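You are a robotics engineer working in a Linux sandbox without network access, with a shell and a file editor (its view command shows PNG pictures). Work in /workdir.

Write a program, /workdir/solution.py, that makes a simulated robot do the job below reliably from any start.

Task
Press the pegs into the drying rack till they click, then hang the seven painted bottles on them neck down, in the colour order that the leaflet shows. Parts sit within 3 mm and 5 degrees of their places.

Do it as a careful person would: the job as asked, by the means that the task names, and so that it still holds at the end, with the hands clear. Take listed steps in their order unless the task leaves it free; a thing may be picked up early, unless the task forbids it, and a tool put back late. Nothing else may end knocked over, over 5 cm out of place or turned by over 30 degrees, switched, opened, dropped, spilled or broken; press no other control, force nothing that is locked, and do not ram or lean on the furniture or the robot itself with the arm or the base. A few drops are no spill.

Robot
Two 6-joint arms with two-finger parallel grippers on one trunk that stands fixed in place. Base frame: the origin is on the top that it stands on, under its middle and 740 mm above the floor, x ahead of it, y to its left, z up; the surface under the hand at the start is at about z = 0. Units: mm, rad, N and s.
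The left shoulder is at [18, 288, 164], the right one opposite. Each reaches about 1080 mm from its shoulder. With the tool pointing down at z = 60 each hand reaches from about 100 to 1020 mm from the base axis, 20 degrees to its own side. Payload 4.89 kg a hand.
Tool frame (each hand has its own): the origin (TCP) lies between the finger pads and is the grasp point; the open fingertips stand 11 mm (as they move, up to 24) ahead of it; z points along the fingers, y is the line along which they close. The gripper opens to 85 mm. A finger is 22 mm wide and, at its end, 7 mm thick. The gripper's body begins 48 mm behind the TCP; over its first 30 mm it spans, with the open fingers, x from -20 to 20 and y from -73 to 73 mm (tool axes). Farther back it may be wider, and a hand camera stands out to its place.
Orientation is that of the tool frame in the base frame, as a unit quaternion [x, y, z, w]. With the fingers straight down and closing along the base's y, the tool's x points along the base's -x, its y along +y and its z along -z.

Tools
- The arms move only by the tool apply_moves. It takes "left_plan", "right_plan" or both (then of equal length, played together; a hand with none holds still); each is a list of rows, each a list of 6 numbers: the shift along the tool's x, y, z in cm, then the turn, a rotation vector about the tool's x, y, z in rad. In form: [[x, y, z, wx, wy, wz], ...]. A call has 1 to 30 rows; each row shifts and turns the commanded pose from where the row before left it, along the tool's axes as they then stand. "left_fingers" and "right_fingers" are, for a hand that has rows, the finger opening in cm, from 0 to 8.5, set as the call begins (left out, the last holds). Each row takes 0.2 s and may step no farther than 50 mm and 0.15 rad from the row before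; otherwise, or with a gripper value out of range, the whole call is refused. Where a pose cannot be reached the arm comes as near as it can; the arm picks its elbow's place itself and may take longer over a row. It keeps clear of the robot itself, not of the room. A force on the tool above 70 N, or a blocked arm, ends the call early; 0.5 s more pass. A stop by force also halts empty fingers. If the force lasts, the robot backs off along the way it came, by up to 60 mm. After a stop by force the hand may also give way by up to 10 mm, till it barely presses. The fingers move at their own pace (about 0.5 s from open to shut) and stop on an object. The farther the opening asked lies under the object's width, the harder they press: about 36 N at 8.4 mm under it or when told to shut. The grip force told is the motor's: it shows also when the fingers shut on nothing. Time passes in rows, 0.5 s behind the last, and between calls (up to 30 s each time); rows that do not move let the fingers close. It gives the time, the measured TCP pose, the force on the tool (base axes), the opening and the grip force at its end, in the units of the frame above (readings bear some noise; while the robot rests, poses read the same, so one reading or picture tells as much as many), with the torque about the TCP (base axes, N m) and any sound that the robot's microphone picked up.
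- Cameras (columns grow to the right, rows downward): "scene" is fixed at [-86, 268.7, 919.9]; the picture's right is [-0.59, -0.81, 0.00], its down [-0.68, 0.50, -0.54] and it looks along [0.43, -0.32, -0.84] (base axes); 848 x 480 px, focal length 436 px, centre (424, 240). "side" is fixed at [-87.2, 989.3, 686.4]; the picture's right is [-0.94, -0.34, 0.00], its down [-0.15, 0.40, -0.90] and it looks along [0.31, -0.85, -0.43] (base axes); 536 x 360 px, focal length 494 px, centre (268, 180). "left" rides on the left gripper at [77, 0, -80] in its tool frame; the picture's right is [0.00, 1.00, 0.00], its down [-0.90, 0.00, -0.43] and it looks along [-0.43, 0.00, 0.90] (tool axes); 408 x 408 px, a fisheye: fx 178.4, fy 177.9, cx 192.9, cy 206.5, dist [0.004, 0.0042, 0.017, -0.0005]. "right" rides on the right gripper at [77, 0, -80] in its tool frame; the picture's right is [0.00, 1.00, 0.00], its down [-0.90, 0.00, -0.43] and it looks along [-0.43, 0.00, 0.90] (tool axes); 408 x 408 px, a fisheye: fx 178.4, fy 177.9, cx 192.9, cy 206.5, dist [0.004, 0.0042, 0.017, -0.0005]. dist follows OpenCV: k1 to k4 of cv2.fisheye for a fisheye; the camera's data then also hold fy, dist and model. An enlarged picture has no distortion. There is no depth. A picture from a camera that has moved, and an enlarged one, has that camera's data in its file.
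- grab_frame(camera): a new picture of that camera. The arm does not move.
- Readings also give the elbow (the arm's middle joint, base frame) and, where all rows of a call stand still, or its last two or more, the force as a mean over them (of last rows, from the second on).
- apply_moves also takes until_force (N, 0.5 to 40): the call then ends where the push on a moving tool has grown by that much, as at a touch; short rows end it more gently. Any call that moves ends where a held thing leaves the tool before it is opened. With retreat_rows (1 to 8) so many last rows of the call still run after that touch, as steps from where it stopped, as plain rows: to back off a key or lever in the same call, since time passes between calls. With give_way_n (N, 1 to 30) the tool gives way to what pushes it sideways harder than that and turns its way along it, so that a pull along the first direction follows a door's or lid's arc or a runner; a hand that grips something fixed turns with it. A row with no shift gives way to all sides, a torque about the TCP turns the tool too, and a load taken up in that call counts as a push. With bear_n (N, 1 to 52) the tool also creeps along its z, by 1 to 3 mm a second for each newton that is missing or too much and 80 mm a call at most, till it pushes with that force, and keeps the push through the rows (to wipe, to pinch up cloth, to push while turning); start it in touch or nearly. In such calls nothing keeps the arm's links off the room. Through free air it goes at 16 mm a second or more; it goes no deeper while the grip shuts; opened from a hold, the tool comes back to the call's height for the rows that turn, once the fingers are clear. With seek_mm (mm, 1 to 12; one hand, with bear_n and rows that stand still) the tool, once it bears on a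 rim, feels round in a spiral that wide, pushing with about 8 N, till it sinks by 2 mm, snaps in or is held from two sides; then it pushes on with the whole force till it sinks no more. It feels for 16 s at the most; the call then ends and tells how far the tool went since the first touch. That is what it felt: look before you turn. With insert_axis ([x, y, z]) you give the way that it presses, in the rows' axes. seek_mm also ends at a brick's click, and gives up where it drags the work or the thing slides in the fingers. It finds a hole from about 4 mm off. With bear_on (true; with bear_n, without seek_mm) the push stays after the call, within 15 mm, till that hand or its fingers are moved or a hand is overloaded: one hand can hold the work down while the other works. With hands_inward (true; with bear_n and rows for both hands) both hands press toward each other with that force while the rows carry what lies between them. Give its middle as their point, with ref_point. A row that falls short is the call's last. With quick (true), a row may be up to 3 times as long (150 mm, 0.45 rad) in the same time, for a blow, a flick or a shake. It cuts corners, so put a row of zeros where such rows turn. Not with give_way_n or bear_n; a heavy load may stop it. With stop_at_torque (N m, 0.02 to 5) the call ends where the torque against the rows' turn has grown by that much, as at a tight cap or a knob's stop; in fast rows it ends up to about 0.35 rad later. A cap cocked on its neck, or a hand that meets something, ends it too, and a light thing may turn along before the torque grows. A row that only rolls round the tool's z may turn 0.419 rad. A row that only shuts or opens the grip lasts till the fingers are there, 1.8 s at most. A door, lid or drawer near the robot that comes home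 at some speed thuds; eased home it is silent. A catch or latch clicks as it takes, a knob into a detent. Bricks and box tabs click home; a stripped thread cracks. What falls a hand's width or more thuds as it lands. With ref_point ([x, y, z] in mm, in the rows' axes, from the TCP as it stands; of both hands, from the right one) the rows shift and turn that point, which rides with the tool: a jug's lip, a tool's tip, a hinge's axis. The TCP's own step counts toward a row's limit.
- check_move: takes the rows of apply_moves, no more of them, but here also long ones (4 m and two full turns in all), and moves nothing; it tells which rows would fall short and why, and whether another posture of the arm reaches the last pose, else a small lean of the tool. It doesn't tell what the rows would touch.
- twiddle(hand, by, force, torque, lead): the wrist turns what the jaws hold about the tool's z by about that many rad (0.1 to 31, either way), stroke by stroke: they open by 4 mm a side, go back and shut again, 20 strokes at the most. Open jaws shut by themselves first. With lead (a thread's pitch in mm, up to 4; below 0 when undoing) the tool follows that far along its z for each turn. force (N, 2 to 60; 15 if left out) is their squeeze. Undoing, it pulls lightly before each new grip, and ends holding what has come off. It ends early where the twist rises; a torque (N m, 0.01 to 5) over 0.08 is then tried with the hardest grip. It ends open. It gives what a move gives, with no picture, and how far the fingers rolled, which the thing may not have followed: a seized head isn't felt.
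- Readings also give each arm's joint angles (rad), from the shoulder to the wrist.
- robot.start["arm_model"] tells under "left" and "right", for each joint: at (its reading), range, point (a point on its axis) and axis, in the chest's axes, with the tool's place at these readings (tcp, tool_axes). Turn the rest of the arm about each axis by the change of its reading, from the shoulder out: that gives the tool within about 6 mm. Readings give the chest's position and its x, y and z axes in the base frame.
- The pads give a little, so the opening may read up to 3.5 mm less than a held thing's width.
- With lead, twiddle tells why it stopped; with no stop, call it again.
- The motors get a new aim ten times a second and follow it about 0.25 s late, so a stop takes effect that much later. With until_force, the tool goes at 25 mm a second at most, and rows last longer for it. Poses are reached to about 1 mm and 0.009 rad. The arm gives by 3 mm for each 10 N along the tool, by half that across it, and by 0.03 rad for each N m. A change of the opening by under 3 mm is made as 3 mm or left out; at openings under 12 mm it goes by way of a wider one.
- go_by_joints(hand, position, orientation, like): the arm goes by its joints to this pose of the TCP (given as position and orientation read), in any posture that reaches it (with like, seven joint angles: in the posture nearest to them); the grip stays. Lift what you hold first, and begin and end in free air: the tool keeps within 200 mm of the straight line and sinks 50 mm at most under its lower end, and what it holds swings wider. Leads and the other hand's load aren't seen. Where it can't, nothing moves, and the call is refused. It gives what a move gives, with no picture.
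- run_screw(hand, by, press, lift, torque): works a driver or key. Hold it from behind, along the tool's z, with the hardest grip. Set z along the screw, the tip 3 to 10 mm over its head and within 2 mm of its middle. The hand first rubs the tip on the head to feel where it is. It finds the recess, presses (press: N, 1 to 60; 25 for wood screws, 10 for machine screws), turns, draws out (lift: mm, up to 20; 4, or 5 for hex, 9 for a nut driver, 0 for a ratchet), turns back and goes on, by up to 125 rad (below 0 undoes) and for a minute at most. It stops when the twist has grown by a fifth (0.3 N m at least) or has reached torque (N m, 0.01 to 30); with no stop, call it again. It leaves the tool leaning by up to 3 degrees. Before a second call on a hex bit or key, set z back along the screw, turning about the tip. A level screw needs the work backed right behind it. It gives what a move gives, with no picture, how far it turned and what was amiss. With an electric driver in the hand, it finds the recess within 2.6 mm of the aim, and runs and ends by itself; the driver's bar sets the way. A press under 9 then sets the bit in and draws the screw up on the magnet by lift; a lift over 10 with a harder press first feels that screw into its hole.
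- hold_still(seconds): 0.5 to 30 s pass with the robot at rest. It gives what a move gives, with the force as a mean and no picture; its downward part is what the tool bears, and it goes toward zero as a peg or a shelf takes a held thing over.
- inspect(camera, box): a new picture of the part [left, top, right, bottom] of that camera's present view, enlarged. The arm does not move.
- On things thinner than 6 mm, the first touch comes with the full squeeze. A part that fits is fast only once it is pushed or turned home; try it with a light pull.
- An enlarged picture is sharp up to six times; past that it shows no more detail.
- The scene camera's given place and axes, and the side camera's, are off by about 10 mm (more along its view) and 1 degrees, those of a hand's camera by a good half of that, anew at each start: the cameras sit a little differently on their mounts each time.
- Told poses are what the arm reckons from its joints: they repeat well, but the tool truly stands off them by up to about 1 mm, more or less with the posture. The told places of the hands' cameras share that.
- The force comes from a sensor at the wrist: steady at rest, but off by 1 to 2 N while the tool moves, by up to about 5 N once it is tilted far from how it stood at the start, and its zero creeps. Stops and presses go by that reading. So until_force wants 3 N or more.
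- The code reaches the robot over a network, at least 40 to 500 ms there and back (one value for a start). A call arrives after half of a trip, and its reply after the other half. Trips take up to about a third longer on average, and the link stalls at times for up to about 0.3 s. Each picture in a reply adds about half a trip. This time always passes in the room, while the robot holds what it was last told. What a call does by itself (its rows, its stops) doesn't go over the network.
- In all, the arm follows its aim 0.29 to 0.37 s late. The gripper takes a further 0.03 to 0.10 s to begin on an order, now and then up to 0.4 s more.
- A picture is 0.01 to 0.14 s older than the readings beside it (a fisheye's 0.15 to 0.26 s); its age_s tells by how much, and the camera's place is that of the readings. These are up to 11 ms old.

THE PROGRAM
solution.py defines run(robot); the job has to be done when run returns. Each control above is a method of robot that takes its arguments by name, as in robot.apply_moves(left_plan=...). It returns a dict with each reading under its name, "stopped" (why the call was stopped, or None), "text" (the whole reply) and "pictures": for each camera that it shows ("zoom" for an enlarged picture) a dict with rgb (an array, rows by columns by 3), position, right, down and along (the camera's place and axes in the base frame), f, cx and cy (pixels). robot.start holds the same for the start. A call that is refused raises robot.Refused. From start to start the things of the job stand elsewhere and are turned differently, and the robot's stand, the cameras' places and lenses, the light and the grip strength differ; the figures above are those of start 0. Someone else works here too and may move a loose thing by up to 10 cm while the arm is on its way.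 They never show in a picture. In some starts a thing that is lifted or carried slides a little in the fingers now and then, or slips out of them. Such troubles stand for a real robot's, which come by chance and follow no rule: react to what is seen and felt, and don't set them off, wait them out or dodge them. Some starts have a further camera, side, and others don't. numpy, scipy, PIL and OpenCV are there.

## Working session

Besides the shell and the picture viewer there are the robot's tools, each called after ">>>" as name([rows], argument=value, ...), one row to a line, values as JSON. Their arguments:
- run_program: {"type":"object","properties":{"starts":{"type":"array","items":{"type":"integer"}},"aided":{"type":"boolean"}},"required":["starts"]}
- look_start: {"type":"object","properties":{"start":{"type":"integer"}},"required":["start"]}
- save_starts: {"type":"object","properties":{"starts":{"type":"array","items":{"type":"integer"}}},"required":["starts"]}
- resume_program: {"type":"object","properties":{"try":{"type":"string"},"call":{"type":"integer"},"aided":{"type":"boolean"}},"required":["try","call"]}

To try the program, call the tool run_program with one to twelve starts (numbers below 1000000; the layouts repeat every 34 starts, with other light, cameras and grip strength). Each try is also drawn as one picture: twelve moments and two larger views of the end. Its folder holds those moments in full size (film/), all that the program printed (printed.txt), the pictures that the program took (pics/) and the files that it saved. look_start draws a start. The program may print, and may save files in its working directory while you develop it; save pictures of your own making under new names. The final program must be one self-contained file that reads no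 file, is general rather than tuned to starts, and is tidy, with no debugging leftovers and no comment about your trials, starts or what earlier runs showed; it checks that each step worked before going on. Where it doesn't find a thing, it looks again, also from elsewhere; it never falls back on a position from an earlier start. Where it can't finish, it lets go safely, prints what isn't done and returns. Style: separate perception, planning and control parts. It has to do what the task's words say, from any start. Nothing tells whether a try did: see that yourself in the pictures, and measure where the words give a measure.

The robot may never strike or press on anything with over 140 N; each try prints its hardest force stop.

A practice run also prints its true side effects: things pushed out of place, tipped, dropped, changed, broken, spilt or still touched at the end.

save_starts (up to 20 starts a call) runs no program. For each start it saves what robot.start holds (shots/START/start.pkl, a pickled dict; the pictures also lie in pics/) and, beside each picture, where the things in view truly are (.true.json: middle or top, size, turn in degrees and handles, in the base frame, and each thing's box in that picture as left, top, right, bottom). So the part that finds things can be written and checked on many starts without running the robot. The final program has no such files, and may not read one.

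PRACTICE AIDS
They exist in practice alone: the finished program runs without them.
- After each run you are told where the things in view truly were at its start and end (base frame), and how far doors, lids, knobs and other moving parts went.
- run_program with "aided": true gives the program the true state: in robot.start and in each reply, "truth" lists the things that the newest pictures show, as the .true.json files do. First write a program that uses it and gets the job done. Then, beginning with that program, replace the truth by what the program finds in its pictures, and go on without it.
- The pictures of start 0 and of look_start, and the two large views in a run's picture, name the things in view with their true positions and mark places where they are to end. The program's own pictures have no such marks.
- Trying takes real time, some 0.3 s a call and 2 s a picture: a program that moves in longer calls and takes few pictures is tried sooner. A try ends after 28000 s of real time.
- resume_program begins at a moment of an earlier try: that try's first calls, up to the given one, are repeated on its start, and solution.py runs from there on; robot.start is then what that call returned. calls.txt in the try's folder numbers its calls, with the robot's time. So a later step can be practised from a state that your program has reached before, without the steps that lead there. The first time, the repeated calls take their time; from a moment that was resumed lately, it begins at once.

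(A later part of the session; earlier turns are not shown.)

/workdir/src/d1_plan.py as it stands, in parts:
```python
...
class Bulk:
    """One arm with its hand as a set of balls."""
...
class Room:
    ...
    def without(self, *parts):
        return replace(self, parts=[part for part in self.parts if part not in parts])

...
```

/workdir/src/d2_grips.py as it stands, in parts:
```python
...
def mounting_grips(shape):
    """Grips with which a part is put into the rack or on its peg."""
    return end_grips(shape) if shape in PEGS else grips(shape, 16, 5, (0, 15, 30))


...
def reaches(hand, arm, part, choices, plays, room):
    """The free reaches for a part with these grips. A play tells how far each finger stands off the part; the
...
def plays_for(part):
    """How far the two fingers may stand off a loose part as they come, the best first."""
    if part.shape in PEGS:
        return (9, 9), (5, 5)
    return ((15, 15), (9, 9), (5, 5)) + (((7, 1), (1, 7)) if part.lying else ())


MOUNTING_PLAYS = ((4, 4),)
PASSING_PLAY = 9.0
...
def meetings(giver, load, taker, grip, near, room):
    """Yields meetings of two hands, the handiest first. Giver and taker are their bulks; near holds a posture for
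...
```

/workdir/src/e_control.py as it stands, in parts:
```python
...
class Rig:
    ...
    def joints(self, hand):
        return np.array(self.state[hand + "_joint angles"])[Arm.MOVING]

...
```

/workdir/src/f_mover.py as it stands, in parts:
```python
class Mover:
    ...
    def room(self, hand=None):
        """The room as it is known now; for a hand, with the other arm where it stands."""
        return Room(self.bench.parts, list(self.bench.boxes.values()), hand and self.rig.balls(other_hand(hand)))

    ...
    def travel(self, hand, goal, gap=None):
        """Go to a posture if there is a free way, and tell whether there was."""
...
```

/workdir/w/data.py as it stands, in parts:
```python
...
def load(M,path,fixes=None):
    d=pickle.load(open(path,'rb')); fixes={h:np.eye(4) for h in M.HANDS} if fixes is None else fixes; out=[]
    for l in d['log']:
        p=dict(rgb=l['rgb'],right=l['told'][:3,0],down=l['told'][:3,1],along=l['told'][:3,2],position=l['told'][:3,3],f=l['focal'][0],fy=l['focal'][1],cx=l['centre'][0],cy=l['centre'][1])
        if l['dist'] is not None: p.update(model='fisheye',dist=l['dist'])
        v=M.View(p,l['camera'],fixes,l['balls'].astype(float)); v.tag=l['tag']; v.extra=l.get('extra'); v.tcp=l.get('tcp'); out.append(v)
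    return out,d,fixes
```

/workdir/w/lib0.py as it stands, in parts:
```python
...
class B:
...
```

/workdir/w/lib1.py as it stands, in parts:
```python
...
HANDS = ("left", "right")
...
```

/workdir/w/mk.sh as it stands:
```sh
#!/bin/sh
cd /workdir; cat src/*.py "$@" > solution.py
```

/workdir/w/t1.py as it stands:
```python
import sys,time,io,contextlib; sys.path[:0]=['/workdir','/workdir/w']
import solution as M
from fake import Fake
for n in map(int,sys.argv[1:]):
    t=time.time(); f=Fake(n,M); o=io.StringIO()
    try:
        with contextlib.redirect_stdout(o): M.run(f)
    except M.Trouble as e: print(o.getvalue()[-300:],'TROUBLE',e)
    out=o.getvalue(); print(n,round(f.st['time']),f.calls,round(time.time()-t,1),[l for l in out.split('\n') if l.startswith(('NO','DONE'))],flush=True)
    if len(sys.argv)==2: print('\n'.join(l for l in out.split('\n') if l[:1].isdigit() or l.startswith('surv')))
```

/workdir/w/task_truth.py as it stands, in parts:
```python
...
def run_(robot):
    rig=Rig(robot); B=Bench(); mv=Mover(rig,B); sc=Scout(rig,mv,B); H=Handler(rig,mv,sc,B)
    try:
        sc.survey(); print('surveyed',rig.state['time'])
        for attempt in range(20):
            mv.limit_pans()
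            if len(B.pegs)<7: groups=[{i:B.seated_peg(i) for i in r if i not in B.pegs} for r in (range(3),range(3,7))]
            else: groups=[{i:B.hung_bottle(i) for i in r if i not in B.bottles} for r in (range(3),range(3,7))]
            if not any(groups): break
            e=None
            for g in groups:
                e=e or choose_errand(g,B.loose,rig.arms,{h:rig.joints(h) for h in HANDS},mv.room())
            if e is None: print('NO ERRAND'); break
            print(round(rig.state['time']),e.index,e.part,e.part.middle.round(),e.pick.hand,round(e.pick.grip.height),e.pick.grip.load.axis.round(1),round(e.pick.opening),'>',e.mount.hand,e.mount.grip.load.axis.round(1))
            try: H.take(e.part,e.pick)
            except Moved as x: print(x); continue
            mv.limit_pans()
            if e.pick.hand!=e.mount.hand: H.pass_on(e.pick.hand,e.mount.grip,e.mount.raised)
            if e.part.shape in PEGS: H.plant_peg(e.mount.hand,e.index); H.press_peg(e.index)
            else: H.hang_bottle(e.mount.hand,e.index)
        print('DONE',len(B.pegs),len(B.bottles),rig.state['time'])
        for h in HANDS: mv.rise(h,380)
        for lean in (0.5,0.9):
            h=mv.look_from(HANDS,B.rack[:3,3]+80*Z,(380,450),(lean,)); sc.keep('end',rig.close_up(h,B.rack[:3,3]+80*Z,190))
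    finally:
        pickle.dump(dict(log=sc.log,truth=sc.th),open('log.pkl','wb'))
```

```bash
cd /workdir; cat > src/d3_choice.py <<'E'


@dataclass
class Errand:
    """How a loose part gets to its place in the rack: the reach that takes it and the one that mounts it."""

    part: Part
    pick: Reach
    mount: Reach


def choose_errand(goal, parts, arms, postures, room):
    """The handiest errand that brings one of these parts to the goal, or None."""

    def options(part, choices, plays):
        best = {}
        for hand in HANDS:
            for reach in reaches(hand, arms[hand], part, choices, plays, room.without(part)):
                reach.cost += 0.15 * travel(postures[hand], reach.clear)
                best[hand, reach.grip] = min(reach, best.get((hand, reach.grip), reach), key=lambda one: one.cost)
        return best.values()

    mounts, errands, hopeless = options(goal, mounting_grips(goal.shape), MOUNTING_PLAYS), [], set()
    for part in parts if mounts else []:
        picks = options(part, (side_grips if part.lying else end_grips)(part.shape), plays_for(part))
        for pick, mount in itertools.product(picks, mounts):
            direct = np.allclose(pick.grip.load.foot, mount.grip.load.foot)
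            if direct == (pick.hand == mount.hand) and (direct or abs(pick.grip.height - mount.grip.height) > 25):
                errands.append(Errand(part, pick, mount))
    for errand in sorted(errands, key=lambda errand: errand.pick.cost + errand.mount.cost):
        pick, mount = errand.pick, errand.mount
        if pick.hand == mount.hand:
            return errand
        kind = (pick.hand, *pick.grip.load.foot.round(), *mount.grip.load.foot.round())
        if kind not in hopeless:
            giver = Bulk(arms[pick.hand], pick.grip.width, pick.grip.load)
            taker = Bulk(arms[mount.hand], mount.grip.width + 2 * PASSING_PLAY)
            if next(meetings(giver, pick.grip.load, taker, mount.grip, (pick.raised, mount.raised), room), None):
                return errand
            hopeless.add(kind)
    return None
E
python3 - <<'E'
p='/workdir/w/task_truth.py'; s=open(p).read()
old=s[s.index("            e=None\n"):s.index("            if e is None")]
s=s.replace(old,"""            e=None
            for i,g in {**groups[0],**groups[1]}.items():
                e=choose_errand(g,[p for p in B.loose if p.shape is g.shape],rig.arms,{h:rig.joints(h) for h in HANDS},mv.room())
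                if e: e.index=i; break
""")
open(p,'w').write(s)
E
w/mk.sh w/task_truth.py; cd /tmp/x; for n in 6 8; do python3 /workdir/w/t1.py $n >/dev/null; grep -v "^  " out.txt | tail -8; done
```

```text
302 0 cordial bottle [383.  12.  74.] left 121 [ 0.  0. -1.] 53 > right [0. 0. 1.]
362 1 cordial bottle [ 382. -219.   74.] left 121 [ 0.  0. -1.] 53 > right [0. 0. 1.]
425 2 cordial bottle [ 388. -349.   65.] right 121 [ 0.  0. -1.] 53 > left [0. 0. 1.]
478 3 mini bottle [ 283. -113.   59.] left 91 [ 0.  0. -1.] 53 > right [0. 0. 1.]
536 4 mini bottle [ 263. -178.   59.] left 91 [ 0.  0. -1.] 53 > right [0. 0. 1.]
597 5 mini bottle [ 136. -105.   20.] left 46 [1. 0. 0.] 70 > right [0. 0. 1.]
661 6 mini bottle [371. 110.  20.] left 90 [-1.  0.  0.] 53 > right [0. 0. 1.]
DONE 7 7 710.5999999999992
305 0 cordial bottle [327. -30.  74.] right 121 [ 0.  0. -1.] 53 > left [0. 0. 1.]
355 1 cordial bottle [ 406. -173.   74.] right 121 [ 0.  0. -1.] 53 > left [0. 0. 1.]
406 2 cordial bottle [ 381. -354.   65.] right 121 [ 0.  0. -1.] 53 > left [0. 0. 1.]
458 3 mini bottle [ 300. -259.   59.] left 91 [ 0.  0. -1.] 53 > right [0. 0. 1.]
521 4 mini bottle [ 211. -281.   59.] left 91 [ 0.  0. -1.] 53 > right [0. 0. 1.]
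582 5 mini bottle [136. -72.  20.] left 46 [-1.  0.  0.] 48 > right [0. 0. 1.]
647 6 mini bottle [145. -17.  19.] left 46 [-1.   0.   0.2] 70 > right [0.5 0.  0.9]
DONE 7 7 706.4999999999995
```

>>> run_program(starts=[12,8,6,0,14,22], aided=true)

```text
start 12: the program ran to its end; ended at 747 s after 437 calls; force stops 0; side effects: none; picture: runs/009_start12/film.png
truly, at the start (base frame, mm): mini bottle middle [240.0, -93.0, 59.0], turned 88.0 degrees; mini bottle middle [221.0, -182.0, 59.0], turned 38.0 degrees; mini bottle middle [219.0, 88.0, 59.0], turned 22.0 degrees; mini bottle middle [236.0, -8.0, 59.0], turned -176.0 degrees; cordial bottle middle [339.0, -163.0, 74.0], turned 92.0 degrees; cordial bottle middle [386.0, 105.0, 74.0], turned -14.0 degrees; cordial bottle middle [451.0, -288.0, 24.0], turned 175.0 degrees; short peg middle [460.0, 101.0, 80.0], turned -90.0 degrees; short peg middle [460.0, 17.0, 80.0], turned -90.0 degrees; short peg middle [460.0, -25.0, 80.0], turned -90.0 degrees; short peg middle [460.0, -151.0, 80.0], turned -90.0 degrees; long peg middle [460.0, 59.0, 95.0], turned -90.0 degrees; long peg middle [460.0, -67.0, 95.0], turned -90.0 degrees; long peg middle [460.0, -109.0, 95.0], turned -90.0 degrees; drying rack leaflet middle [626.0, 260.0, 133.0], turned -90.0 degrees; bottle board middle [350.0, -25.0, 22.0], turned -90.0 degrees
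truly, at the end (base frame, mm): mini bottle middle [245.0, 420.0, 98.0], turned -72.0 degrees; mini bottle middle [244.0, 280.0, 98.0], turned -143.0 degrees; mini bottle middle [244.0, 350.0, 98.0], turned -98.0 degrees; mini bottle middle [246.0, 211.0, 98.0], turned 85.0 degrees; cordial bottle middle [316.0, 316.0, 113.0], turned 104.0 degrees; cordial bottle middle [316.0, 386.0, 113.0], turned -91.0 degrees; cordial bottle middle [316.0, 244.0, 113.0], turned 77.0 degrees; short peg middle [244.0, 420.0, 75.0], turned 61.0 degrees; short peg middle [244.0, 350.0, 75.0], turned -61.0 degrees; short peg middle [244.0, 280.0, 75.0], turned -60.0 degrees; short peg middle [244.0, 210.0, 75.0], turned -45.0 degrees; long peg middle [316.0, 385.0, 90.0], turned -45.0 degrees; long peg middle [316.0, 315.0, 90.0], turned -45.0 degrees; long peg middle [316.0, 245.0, 90.0], turned -60.0 degrees; drying rack leaflet middle [626.0, 260.0, 133.0], turned -90.0 degrees; drying rack middle [280.0, 315.0, 14.0], turned -90.0 degrees
7]
  load right 725 off [-0.8 -0.1  0.1] tilt 177 180 gap 39.6 F [ 0.2 -1.4 -1.9]
  load right 727 off [-1.7 -0.1 -0.2] tilt 177 180 gap 39.6 F [ 0.5 -0.9 -1.1]
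  bottle short 0.4 True
DONE 7 7 737.3

start 8: the program ran to its end; ended at 564 s after 322 calls; force stops 0; side effects: dry bottle1 is still touched; picture: runs/009_start8/film.png
truly, at the start (base frame, mm): mini bottle middle [211.0, -281.0, 59.0], turned -172.0 degrees; mini bottle middle [300.0, -259.0, 59.0], turned -115.0 degrees; mini bottle middle [145.0, -17.0, 19.0], turned 88.0 degrees; mini bottle middle [136.0, -72.0, 20.0], turned -91.0 degrees; cordial bottle middle [381.0, -354.0, 65.0], turned -47.0 degrees; cordial bottle middle [327.0, -30.0, 74.0], turned 58.0 degrees; cordial bottle middle [406.0, -173.0, 74.0], turned 95.0 degrees; short peg middle [460.0, 1.0, 80.0], turned -90.0 degrees; short peg middle [460.0, -83.0, 80.0], turned -90.0 degrees; short peg middle [460.0, -125.0, 80.0], turned -90.0 degrees; short peg middle [460.0, -251.0, 80.0], turned -90.0 degrees; long peg middle [460.0, -41.0, 95.0], turned -90.0 degrees; long peg middle [460.0, -167.0, 95.0], turned -90.0 degrees; long peg middle [460.0, -209.0, 95.0], turned -90.0 degrees; drying rack leaflet middle [624.0, 128.0, 133.0], turned -93.0 degrees; bottle board middle [350.0, -125.0, 22.0], turned -90.0 degrees
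truly, at the end (base frame, mm): mini bottle middle [145.0, -281.0, 20.0], turned -90.0 degrees; mini bottle middle [300.0, -1.0, 480.0], turned -133.0 degrees; mini bottle middle [145.0, -17.0, 19.0], turned 88.0 degrees; mini bottle middle [136.0, -72.0, 20.0], turned -91.0 degrees; cordial bottle middle [316.0, 145.0, 113.0], turned -162.0 degrees; cordial bottle middle [317.0, 285.0, 113.0], turned 139.0 degrees; cordial bottle middle [316.0, 215.0, 113.0], turned 86.0 degrees; short peg middle [244.0, 320.0, 75.0], turned -60.0 degrees; short peg middle [244.0, 250.0, 75.0], turned -46.0 degrees; short peg middle [244.0, 180.0, 75.0], turned -46.0 degrees; short peg middle [244.0, 110.0, 75.0], turned -46.0 degrees; long peg middle [316.0, 285.0, 90.0], turned -60.0 degrees; long peg middle [316.0, 215.0, 90.0], turned -45.0 degrees; long peg middle [316.0, 145.0, 90.0], turned -45.0 degrees; bottle board middle [350.0, -125.0, 22.0], turned -90.0 degrees
on.py", line 1002, in check
    raise Trouble(stopped)
<run_path>.Trouble: stopped in row 5 (left hand): the arm was blocked (forearm on something outside); the commanded pose is now the measured one

start 6: the program ran to its end; ended at 504 s after 266 calls; force stops 1, the hardest at 70 N; side effects: dry bottle6 is still touched; picture: runs/009_start6/film.png
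truly, at the start (base frame, mm): mini bottle middle [263.0, -178.0, 59.0], turned -95.0 degrees; mini bottle middle [136.0, -105.0, 20.0], turned 88.0 degrees; mini bottle middle [371.0, 110.0, 20.0], turned 180.0 degrees; mini bottle middle [283.0, -113.0, 59.0], turned -50.0 degrees; cordial bottle middle [388.0, -349.0, 65.0], turned -41.0 degrees; cordial bottle middle [383.0, 12.0, 74.0], turned 144.0 degrees; cordial bottle middle [382.0, -219.0, 74.0], turned 25.0 degrees; short peg middle [460.0, 1.0, 80.0], turned -90.0 degrees; short peg middle [460.0, -83.0, 80.0], turned -90.0 degrees; short peg middle [460.0, -125.0, 80.0], turned -90.0 degrees; short peg middle [460.0, -251.0, 80.0], turned -90.0 degrees; long peg middle [460.0, -41.0, 95.0], turned -90.0 degrees; long peg middle [460.0, -167.0, 95.0], turned -90.0 degrees; long peg middle [460.0, -209.0, 95.0], turned -90.0 degrees; drying rack leaflet middle [625.0, 51.0, 133.0], turned -92.0 degrees; bottle board middle [350.0, -125.0, 22.0], turned -90.0 degrees
truly, at the end (base frame, mm): mini bottle middle [263.0, -178.0, 59.0], turned -95.0 degrees; mini bottle middle [136.0, -105.0, 20.0], turned 88.0 degrees; mini bottle middle [371.0, 110.0, 20.0], turned 180.0 degrees; mini bottle middle [283.0, -113.0, 59.0], turned -50.0 degrees; cordial bottle middle [388.0, -349.0, 65.0], turned -41.0 degrees; cordial bottle middle [315.0, 286.0, 113.0], turned 111.0 degrees; cordial bottle middle [300.0, -1.0, 329.0], turned 111.0 degrees; short peg middle [244.0, 320.0, 75.0], turned -60.0 degrees; short peg middle [244.0, 250.0, 75.0], turned -45.0 degrees; short peg middle [244.0, 180.0, 75.0], turned -45.0 degrees; short peg middle [244.0, 110.0, 75.0], turned -42.0 degrees; long peg middle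 [316.0, 285.0, 90.0], turned -61.0 degrees; long peg middle [316.0, 215.0, 90.0], turned -44.0 degrees; long peg middle [316.0, 145.0, 90.0], turned -43.0 degrees; drying rack leaflet middle [636.0, 55.0, 133.0], turned -95.0 degrees; bottle board middle [350.0, -125.0, 22.0], turned -90.0 degrees
on.py", line 1002, in check
    raise Trouble(stopped)
<run_path>.Trouble: stopped in row 5 (left hand): the arm was blocked (forearm on something outside); the commanded pose is now the measured one

start 0: the program ran to its end; ended at 252 s after 175 calls; force stops 0; side effects: dry peg2 is still touched; picture: runs/009_start0/film.png
truly, at the start (base frame, mm): mini bottle middle [267.0, -40.0, 59.0], turned 2.0 degrees; mini bottle middle [228.0, -249.0, 59.0], turned -19.0 degrees; mini bottle middle [179.0, 8.0, 59.0], turned -117.0 degrees; mini bottle middle [225.0, -116.0, 59.0], turned 178.0 degrees; cordial bottle middle [484.0, -380.0, 24.0], turned -180.0 degrees; cordial bottle middle [351.0, 5.0, 74.0], turned 22.0 degrees; cordial bottle middle [354.0, -167.0, 74.0], turned -78.0 degrees; short peg middle [410.0, 1.0, 80.0], turned -90.0 degrees; short peg middle [410.0, -83.0, 80.0], turned -90.0 degrees; short peg middle [410.0, -125.0, 80.0], turned -90.0 degrees; short peg middle [410.0, -251.0, 80.0], turned -90.0 degrees; long peg middle [410.0, -41.0, 95.0], turned -90.0 degrees; long peg middle [410.0, -167.0, 95.0], turned -90.0 degrees; long peg middle [410.0, -209.0, 95.0], turned -90.0 degrees; drying rack leaflet middle [568.0, 133.0, 133.0], turned -89.0 degrees; fingertip dauber middle [382.0, 375.0, 50.0], turned -90.0 degrees
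truly, at the end (base frame, mm): mini bottle middle [267.0, -40.0, 59.0], turned 2.0 degrees; mini bottle middle [228.0, -249.0, 59.0], turned -19.0 degrees; mini bottle middle [179.0, 8.0, 59.0], turned -117.0 degrees; mini bottle middle [225.0, -116.0, 59.0], turned 178.0 degrees; cordial bottle middle [484.0, -380.0, 24.0], turned -180.0 degrees; cordial bottle middle [351.0, 5.0, 74.0], turned 22.0 degrees; cordial bottle middle [354.0, -167.0, 74.0], turned -78.0 degrees; short peg middle [194.0, 320.0, 75.0], turned -60.0 degrees; short peg middle [194.0, 250.0, 75.0], turned -45.0 degrees; short peg middle [216.0, 166.0, 273.0], turned -48.0 degrees; short peg middle [410.0, -251.0, 80.0], turned -90.0 degrees; long peg middle [266.0, 285.0, 90.0], turned -56.0 degrees; long peg middle [266.0, 215.0, 90.0], turned -45.0 degrees; long peg middle [266.0, 145.0, 90.0], turned -45.0 degrees; drying rack middle [230.0, 215.0, 14.0], turned -90.0 degrees; fingertip dauber middle [382.0, 375.0, 50.0], turned -90.0 degrees
p):
       ~~~~~~~~~~~^^^^^^^^^^^^^^^^^
  File "solution.py", line 1015, in travel
    raise Trouble(f"the {hand} arm fell short of its goal")
<run_path>.Trouble: the right arm fell short of its goal

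start 14: the program ran to its end; ended at 719 s after 376 calls; force stops 0; side effects: none; picture: runs/009_start14/film.png
truly, at the start (base frame, mm): mini bottle middle [316.0, -636.0, 59.0], turned 125.0 degrees; mini bottle middle [226.0, -628.0, 59.0], turned 2.0 degrees; mini bottle middle [239.0, -407.0, 59.0], turned -135.0 degrees; mini bottle middle [389.0, -453.0, 59.0], turned -102.0 degrees; cordial bottle middle [360.0, -750.0, 65.0], turned 149.0 degrees; cordial bottle middle [314.0, -397.0, 74.0], turned -90.0 degrees; cordial bottle middle [391.0, -638.0, 74.0], turned -74.0 degrees; short peg middle [460.0, -399.0, 80.0], turned -90.0 degrees; short peg middle [460.0, -483.0, 80.0], turned -90.0 degrees; short peg middle [460.0, -525.0, 80.0], turned -90.0 degrees; short peg middle [460.0, -651.0, 80.0], turned -90.0 degrees; long peg middle [460.0, -441.0, 95.0], turned -90.0 degrees; long peg middle [460.0, -567.0, 95.0], turned -90.0 degrees; long peg middle [460.0, -609.0, 95.0], turned -90.0 degrees; drying rack leaflet middle [615.0, -240.0, 133.0], turned -93.0 degrees; fingertip dauber middle [432.0, -25.0, 50.0], turned -90.0 degrees
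truly, at the end (base frame, mm): mini bottle middle [243.0, -150.0, 98.0], turned -48.0 degrees; mini bottle middle [226.0, -628.0, 59.0], turned 2.0 degrees; mini bottle middle [295.0, -446.0, 29.0], turned -125.0 degrees; mini bottle middle [244.0, -80.0, 98.0], turned -168.0 degrees; cordial bottle middle [315.0, -186.0, 113.0], turned -89.0 degrees; cordial bottle middle [317.0, -254.0, 113.0], turned -165.0 degrees; cordial bottle middle [317.0, -115.0, 113.0], turned 148.0 degrees; short peg middle [244.0, -80.0, 75.0], turned -31.0 degrees; short peg middle [244.0, -150.0, 75.0], turned -31.0 degrees; short peg middle [244.0, -220.0, 75.0], turned -45.0 degrees; short peg middle [244.0, -290.0, 75.0], turned -45.0 degrees; long peg middle [316.0, -115.0, 90.0], turned -30.0 degrees; long peg middle [316.0, -185.0, 90.0], turned -30.0 degrees; long peg middle [316.0, -255.0, 90.0], turned -47.0 degrees; drying rack middle [280.0, -185.0, 14.0], turned -90.0 degrees; bottle board middle [350.0, -525.0, 22.0], turned -90.0 degrees
p):
       ~~~~~~~~~~~^^^^^^^^^^^^^^^^^
  File "solution.py", line 1015, in travel
    raise Trouble(f"the {hand} arm fell short of its goal")
<run_path>.Trouble: the right arm fell short of its goal

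start 22: the program ran to its end; ended at 879 s after 433 calls; force stops 0; side effects: none; picture: runs/009_start22/film.png
truly, at the start (base frame, mm): mini bottle middle [426.0, 58.0, 20.0], turned -3.0 degrees; mini bottle middle [292.0, -400.0, 19.0], turned 0.0 degrees; mini bottle middle [217.0, -59.0, 59.0], turned -5.0 degrees; mini bottle middle [292.0, -193.0, 59.0], turned 27.0 degrees; cordial bottle middle [373.0, -287.0, 74.0], turned 89.0 degrees; cordial bottle middle [330.0, -103.0, 74.0], turned -2.0 degrees; cordial bottle middle [415.0, -391.0, 65.0], turned -140.0 degrees; short peg middle [460.0, -49.0, 80.0], turned -90.0 degrees; short peg middle [460.0, -133.0, 80.0], turned -90.0 degrees; short peg middle [460.0, -175.0, 80.0], turned -90.0 degrees; short peg middle [460.0, -301.0, 80.0], turned -90.0 degrees; long peg middle [460.0, -91.0, 95.0], turned -90.0 degrees; long peg middle [460.0, -217.0, 95.0], turned -90.0 degrees; long peg middle [460.0, -259.0, 95.0], turned -90.0 degrees; drying rack leaflet middle [608.0, 106.0, 133.0], turned -89.0 degrees; bottle board middle [350.0, -175.0, 22.0], turned -90.0 degrees
truly, at the end (base frame, mm): mini bottle middle [243.0, 130.0, 98.0], turned 3.0 degrees; mini bottle middle [245.0, 61.0, 98.0], turned 45.0 degrees; mini bottle middle [244.0, 271.0, 98.0], turned -101.0 degrees; mini bottle middle [247.0, 200.0, 98.0], turned 165.0 degrees; cordial bottle middle [316.0, 164.0, 113.0], turned 75.0 degrees; cordial bottle middle [315.0, 235.0, 113.0], turned -164.0 degrees; cordial bottle middle [316.0, 94.0, 113.0], turned -86.0 degrees; short peg middle [244.0, 270.0, 75.0], turned -61.0 degrees; short peg middle [244.0, 200.0, 75.0], turned -44.0 degrees; short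 peg middle [244.0, 130.0, 75.0], turned -44.0 degrees; short peg middle [244.0, 60.0, 75.0], turned -25.0 degrees; long peg middle [316.0, 235.0, 90.0], turned -61.0 degrees; long peg middle [316.0, 165.0, 90.0], turned -45.0 degrees; long peg middle [316.0, 95.0, 90.0], turned -45.0 degrees; drying rack middle [280.0, 165.0, 14.0], turned -90.0 degrees; bottle board middle [350.0, -175.0, 22.0], turned -90.0 degrees
2.8]
  load left 848 off [ 0.1 -0.5  2.8] tilt 180 180 gap 39.2 F [-0.2 -0.9 -0.3]
  load left 852 off [ 0.7 -0.6  3. ] tilt 179 180 gap 39.2 F [-0.6 -0.9  0.1]
  bottle short 3.4 True
DONE 7 7 863.6
```

```bash
cd /workdir; for n in 8 6 0 14; do echo "=== $n"; grep -v "peg short\|press True" runs/009_start$n/out.txt | grep -v "^    \|long peg" | tail -32 | cut -c1-150; done
```

```text
=== 8
182 3 short peg [460.   1.  80.] right 113 [ 0.  0. -1.] 28 > right [ 0.  0. -1.]
222 4 short peg [460. -83.  80.] right 113 [ 0.  0. -1.] 28 > right [ 0.  0. -1.]
263 5 short peg [ 460. -125.   80.] right 113 [ 0.  0. -1.] 28 > right [ 0.  0. -1.]
306 6 short peg [ 460. -251.   80.] right 113 [ 0.  0. -1.] 28 > right [ 0.  0. -1.]
345 0 cordial bottle [327. -30.  74.] right 121 [ 0.  0. -1.] 53 > left [0. 0. 1.]
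  load right 360 off [-0.6 -0.3 -1.9] tilt 0 0 gap 23.6 F [-0.1 -0.8 -1.7]
  load right 370 off [-0.2  0.5 -1. ] tilt 71 71 gap 23.6 F [-0.9 -2.2  0.3]
  load left 389 off [-0.2  0.3  0.9] tilt 179 180 gap 48.0 F [-1.3 -1.6 -1.1]
  load left 391 off [0.1 0.4 0.6] tilt 179 180 gap 48.0 F [-0.2 -0.8 -0.7]
  bottle short 1.5 True
403 1 cordial bottle [ 406. -173.   74.] right 121 [ 0.  0. -1.] 53 > left [0. 0. 1.]
  load right 418 off [-0.8 -0.2  0.2] tilt 0 1 gap 23.2 F [-0.6 -0.5 -1.3]
  load right 431 off [-0.5  0.1 -0.4] tilt 120 120 gap 23.2 F [-1.8 -5.5 -1.8]
  load left 446 off [ 0.8 -0.2  0.4] tilt 179 180 gap 47.1 F [-0.5 -1.6 -0.9]
  load left 449 off [0.5 0.4 0.7] tilt 179 180 gap 47.1 F [-0.6 -0.9 -0.1]
  bottle short 1.7 True
461 2 cordial bottle [ 381. -354.   65.] right 121 [ 0.  0. -1.] 53 > left [0. 0. 1.]
  load right 477 off [ 0.7 -0.6  0.4] tilt 0 0 gap 23.6 F [-0.6 -1.3 -2.3]
  load right 489 off [ 0.  -0.6  0.6] tilt 120 120 gap 23.6 F [-1.9 -5.2 -1.9]
  load left 504 off [-0.8 -0.5 -0.9] tilt 179 180 gap 48.0 F [-0.5 -1.2  0.3]
  load left 506 off [-0.3 -0.9 -1. ] tilt 179 180 gap 48.0 F [-1.4 -1.3  0.2]
  bottle short 0.3 True
518 3 mini bottle [ 300. -259.   59.] left 91 [ 0.  0. -1.] 53 > right [0. 0. 1.]
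  load left 539 off [ 0.7 -0.5 -0.2] tilt 0 0 gap 22.9 F [-1.  -0.9 -1.7]
  load left 553 off [1.  0.  0.1] tilt 138 138 gap 22.9 F [-3.2  2.  -2.4]
Traceback (most recent call last):
  File "solution.py", line 1312, in run
  File "solution.py", line 1333, in run_
  File "solution.py", line 1161, in pass_on
  File "solution.py", line 1127, in let_go
  File "solution.py", line 1002, in check
<run_path>.Trouble: stopped in row 5 (left hand): the arm was blocked (forearm on something outside); the commanded pose is now the measured one
=== 6
surveyed 71.4
  load right 181 off [0.3 0.2 2.2] tilt 0 0 gap 10.0 F [-0.1 -0.2  0. ]
  load right 185 off [0.6 0.6 2. ] tilt 0 0 gap 10.0 F [0.  0.2 0.2]
203 3 short peg [460.   1.  80.] right 113 [ 0.  0. -1.] 28 > right [ 0.  0. -1.]
249 4 short peg [460. -83.  80.] right 113 [ 0.  0. -1.] 28 > right [ 0.  0. -1.]
293 5 short peg [ 460. -125.   80.] right 113 [ 0.  0. -1.] 28 > right [ 0.  0. -1.]
337 6 short peg [ 460. -251.   80.] right 113 [ 0.  0. -1.] 28 > right [ 0.  0. -1.]
381 0 cordial bottle [383.  12.  74.] left 121 [ 0.  0. -1.] 53 > right [0. 0. 1.]
  load left 403 off [ 0.4 -0.  -1.2] tilt 0 0 gap 23.3 F [-0.5  0.1 -1.1]
  load left 413 off [ 0.4  0.3 -1.6] tilt 42 42 gap 23.3 F [ 1.7  3.7 -0.7]
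  load right 438 off [0.  0.4 1.6] tilt 180 180 gap 47.4 F [0.1 0.  0.3]
  load right 440 off [ 0.  -0.1  1.3] tilt 180 180 gap 47.4 F [-0.3  0.   0.2]
  bottle short 2.0 True
453 1 cordial bottle [ 382. -219.   74.] left 121 [ 0.  0. -1.] 53 > right [0. 0. 1.]
  load left 478 off [-0.6  0.1  0.9] tilt 0 0 gap 23.7 F [-0.6 -0.7 -1.2]
  load left 491 off [-0.7  0.6  0.4] tilt 100 100 gap 23.3 F [ 2.5 -3.1  4.3]
Traceback (most recent call last):
  File "solution.py", line 1312, in run
  File "solution.py", line 1333, in run_
  File "solution.py", line 1161, in pass_on
  File "solution.py", line 1127, in let_go
  File "solution.py", line 1002, in check
<run_path>.Trouble: stopped in row 5 (left hand): the arm was blocked (forearm on something outside); the commanded pose is now the measured one
=== 0
surveyed 46.4
159 3 short peg [410.   1.  80.] right 113 [ 0.  0. -1.] 28 > right [ 0.  0. -1.]
196 4 short peg [410. -83.  80.] right 113 [ 0.  0. -1.] 28 > right [ 0.  0. -1.]
234 5 short peg [ 410. -125.   80.] right 113 [ 0.  0. -1.] 28 > right [ 0.  0. -1.]
Traceback (most recent call last):
  File "solution.py", line 1312, in run
  File "solution.py", line 1334, in run_
  File "solution.py", line 1188, in plant_peg
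  File "solution.py", line 1171, in bring_over
  File "solution.py", line 1042, in go
  File "solution.py", line 1015, in travel
<run_path>.Trouble: the right arm fell short of its goal
=== 14
450 1 cordial bottle [ 360. -750.   65.] right 121 [ 0.  0. -1.] 53 > left [0. 0. 1.]
  load right 468 off [-1.1  0.5  0.4] tilt 0 0 gap 23.7 F [-1.1  0.  -1.3]
  load right 483 off [-1.7  0.4  0.1] tilt 142 142 gap 23.7 F [ 0.2 -0.2 -1.9]
  load left 505 off [-1.8 -0.4 -0.4] tilt 180 180 gap 48.0 F [0.  0.1 0.6]
  load left 507 off [-2.3  0.  -0.1] tilt 180 180 gap 48.0 F [-0.1 -0.1  0.3]
  bottle short 0.6 True
520 2 cordial bottle [ 314. -397.   74.] right 121 [ 0.  0. -1.] 53 > left [0. 0. 1.]
  load right 538 off [ 1.2 -0.6  0.3] tilt 0 0 gap 22.7 F [-0.6  0.5 -1.5]
  load right 552 off [1.4 0.6 0.4] tilt 142 142 gap 22.7 F [-0.7  0.6 -1.6]
  load left 573 off [ 0.6 -0.4 -1.3] tilt 180 180 gap 46.7 F [-0.3  0.   0.3]
  load left 576 off [ 0.6  0.2 -0.8] tilt 180 180 gap 46.7 F [-0.2  0.1  0.7]
  bottle short 0.1 True
588 3 mini bottle [ 389. -453.   59.] right 91 [ 0.  0. -1.] 53 > left [0. 0. 1.]
  load right 605 off [ 0.4 -0.1  0.7] tilt 0 0 gap 23.7 F [-0.6  0.  -0.7]
  load right 622 off [-0.1  0.5  0.5] tilt 120 120 gap 23.7 F [ 0.   1.2 -1.5]
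  load left 639 off [ 0.2  0.4 -0.9] tilt 180 180 gap 40.0 F [ 0.1 -0.2  1. ]
  load left 642 off [-0.2  0.2 -0.8] tilt 179 180 gap 40.0 F [-0.3 -0.1  0.6]
  bottle short 0.2 True
653 4 mini bottle [ 316. -636.   59.] right 91 [ 0.  0. -1.] 53 > left [0. 0. 1.]
  load right 670 off [-0.1 -0.2  0.7] tilt 0 0 gap 23.2 F [-0.5 -0.3 -1.3]
  load right 681 off [-0.7  0.6  0.7] tilt 120 120 gap 23.2 F [-0.6  2.1 -1.8]
  load left 698 off [-1.  -0.1 -0.4] tilt 180 180 gap 39.2 F [-0.3 -0.6  0.2]
  load left 700 off [-1.   0.4 -0.3] tilt 179 180 gap 39.2 F [0.3 0.  0.1]
  bottle short 0.6 True
712 5 mini bottle [ 226. -628.   59.] right 91 [-0.3  0.  -1. ] 53 > left [0. 0. 1.]
Traceback (most recent call last):
  File "solution.py", line 1312, in run
  File "solution.py", line 1330, in run_
  File "solution.py", line 1132, in take
  File "solution.py", line 1042, in go
  File "solution.py", line 1015, in travel
<run_path>.Trouble: the right arm fell short of its goal
```

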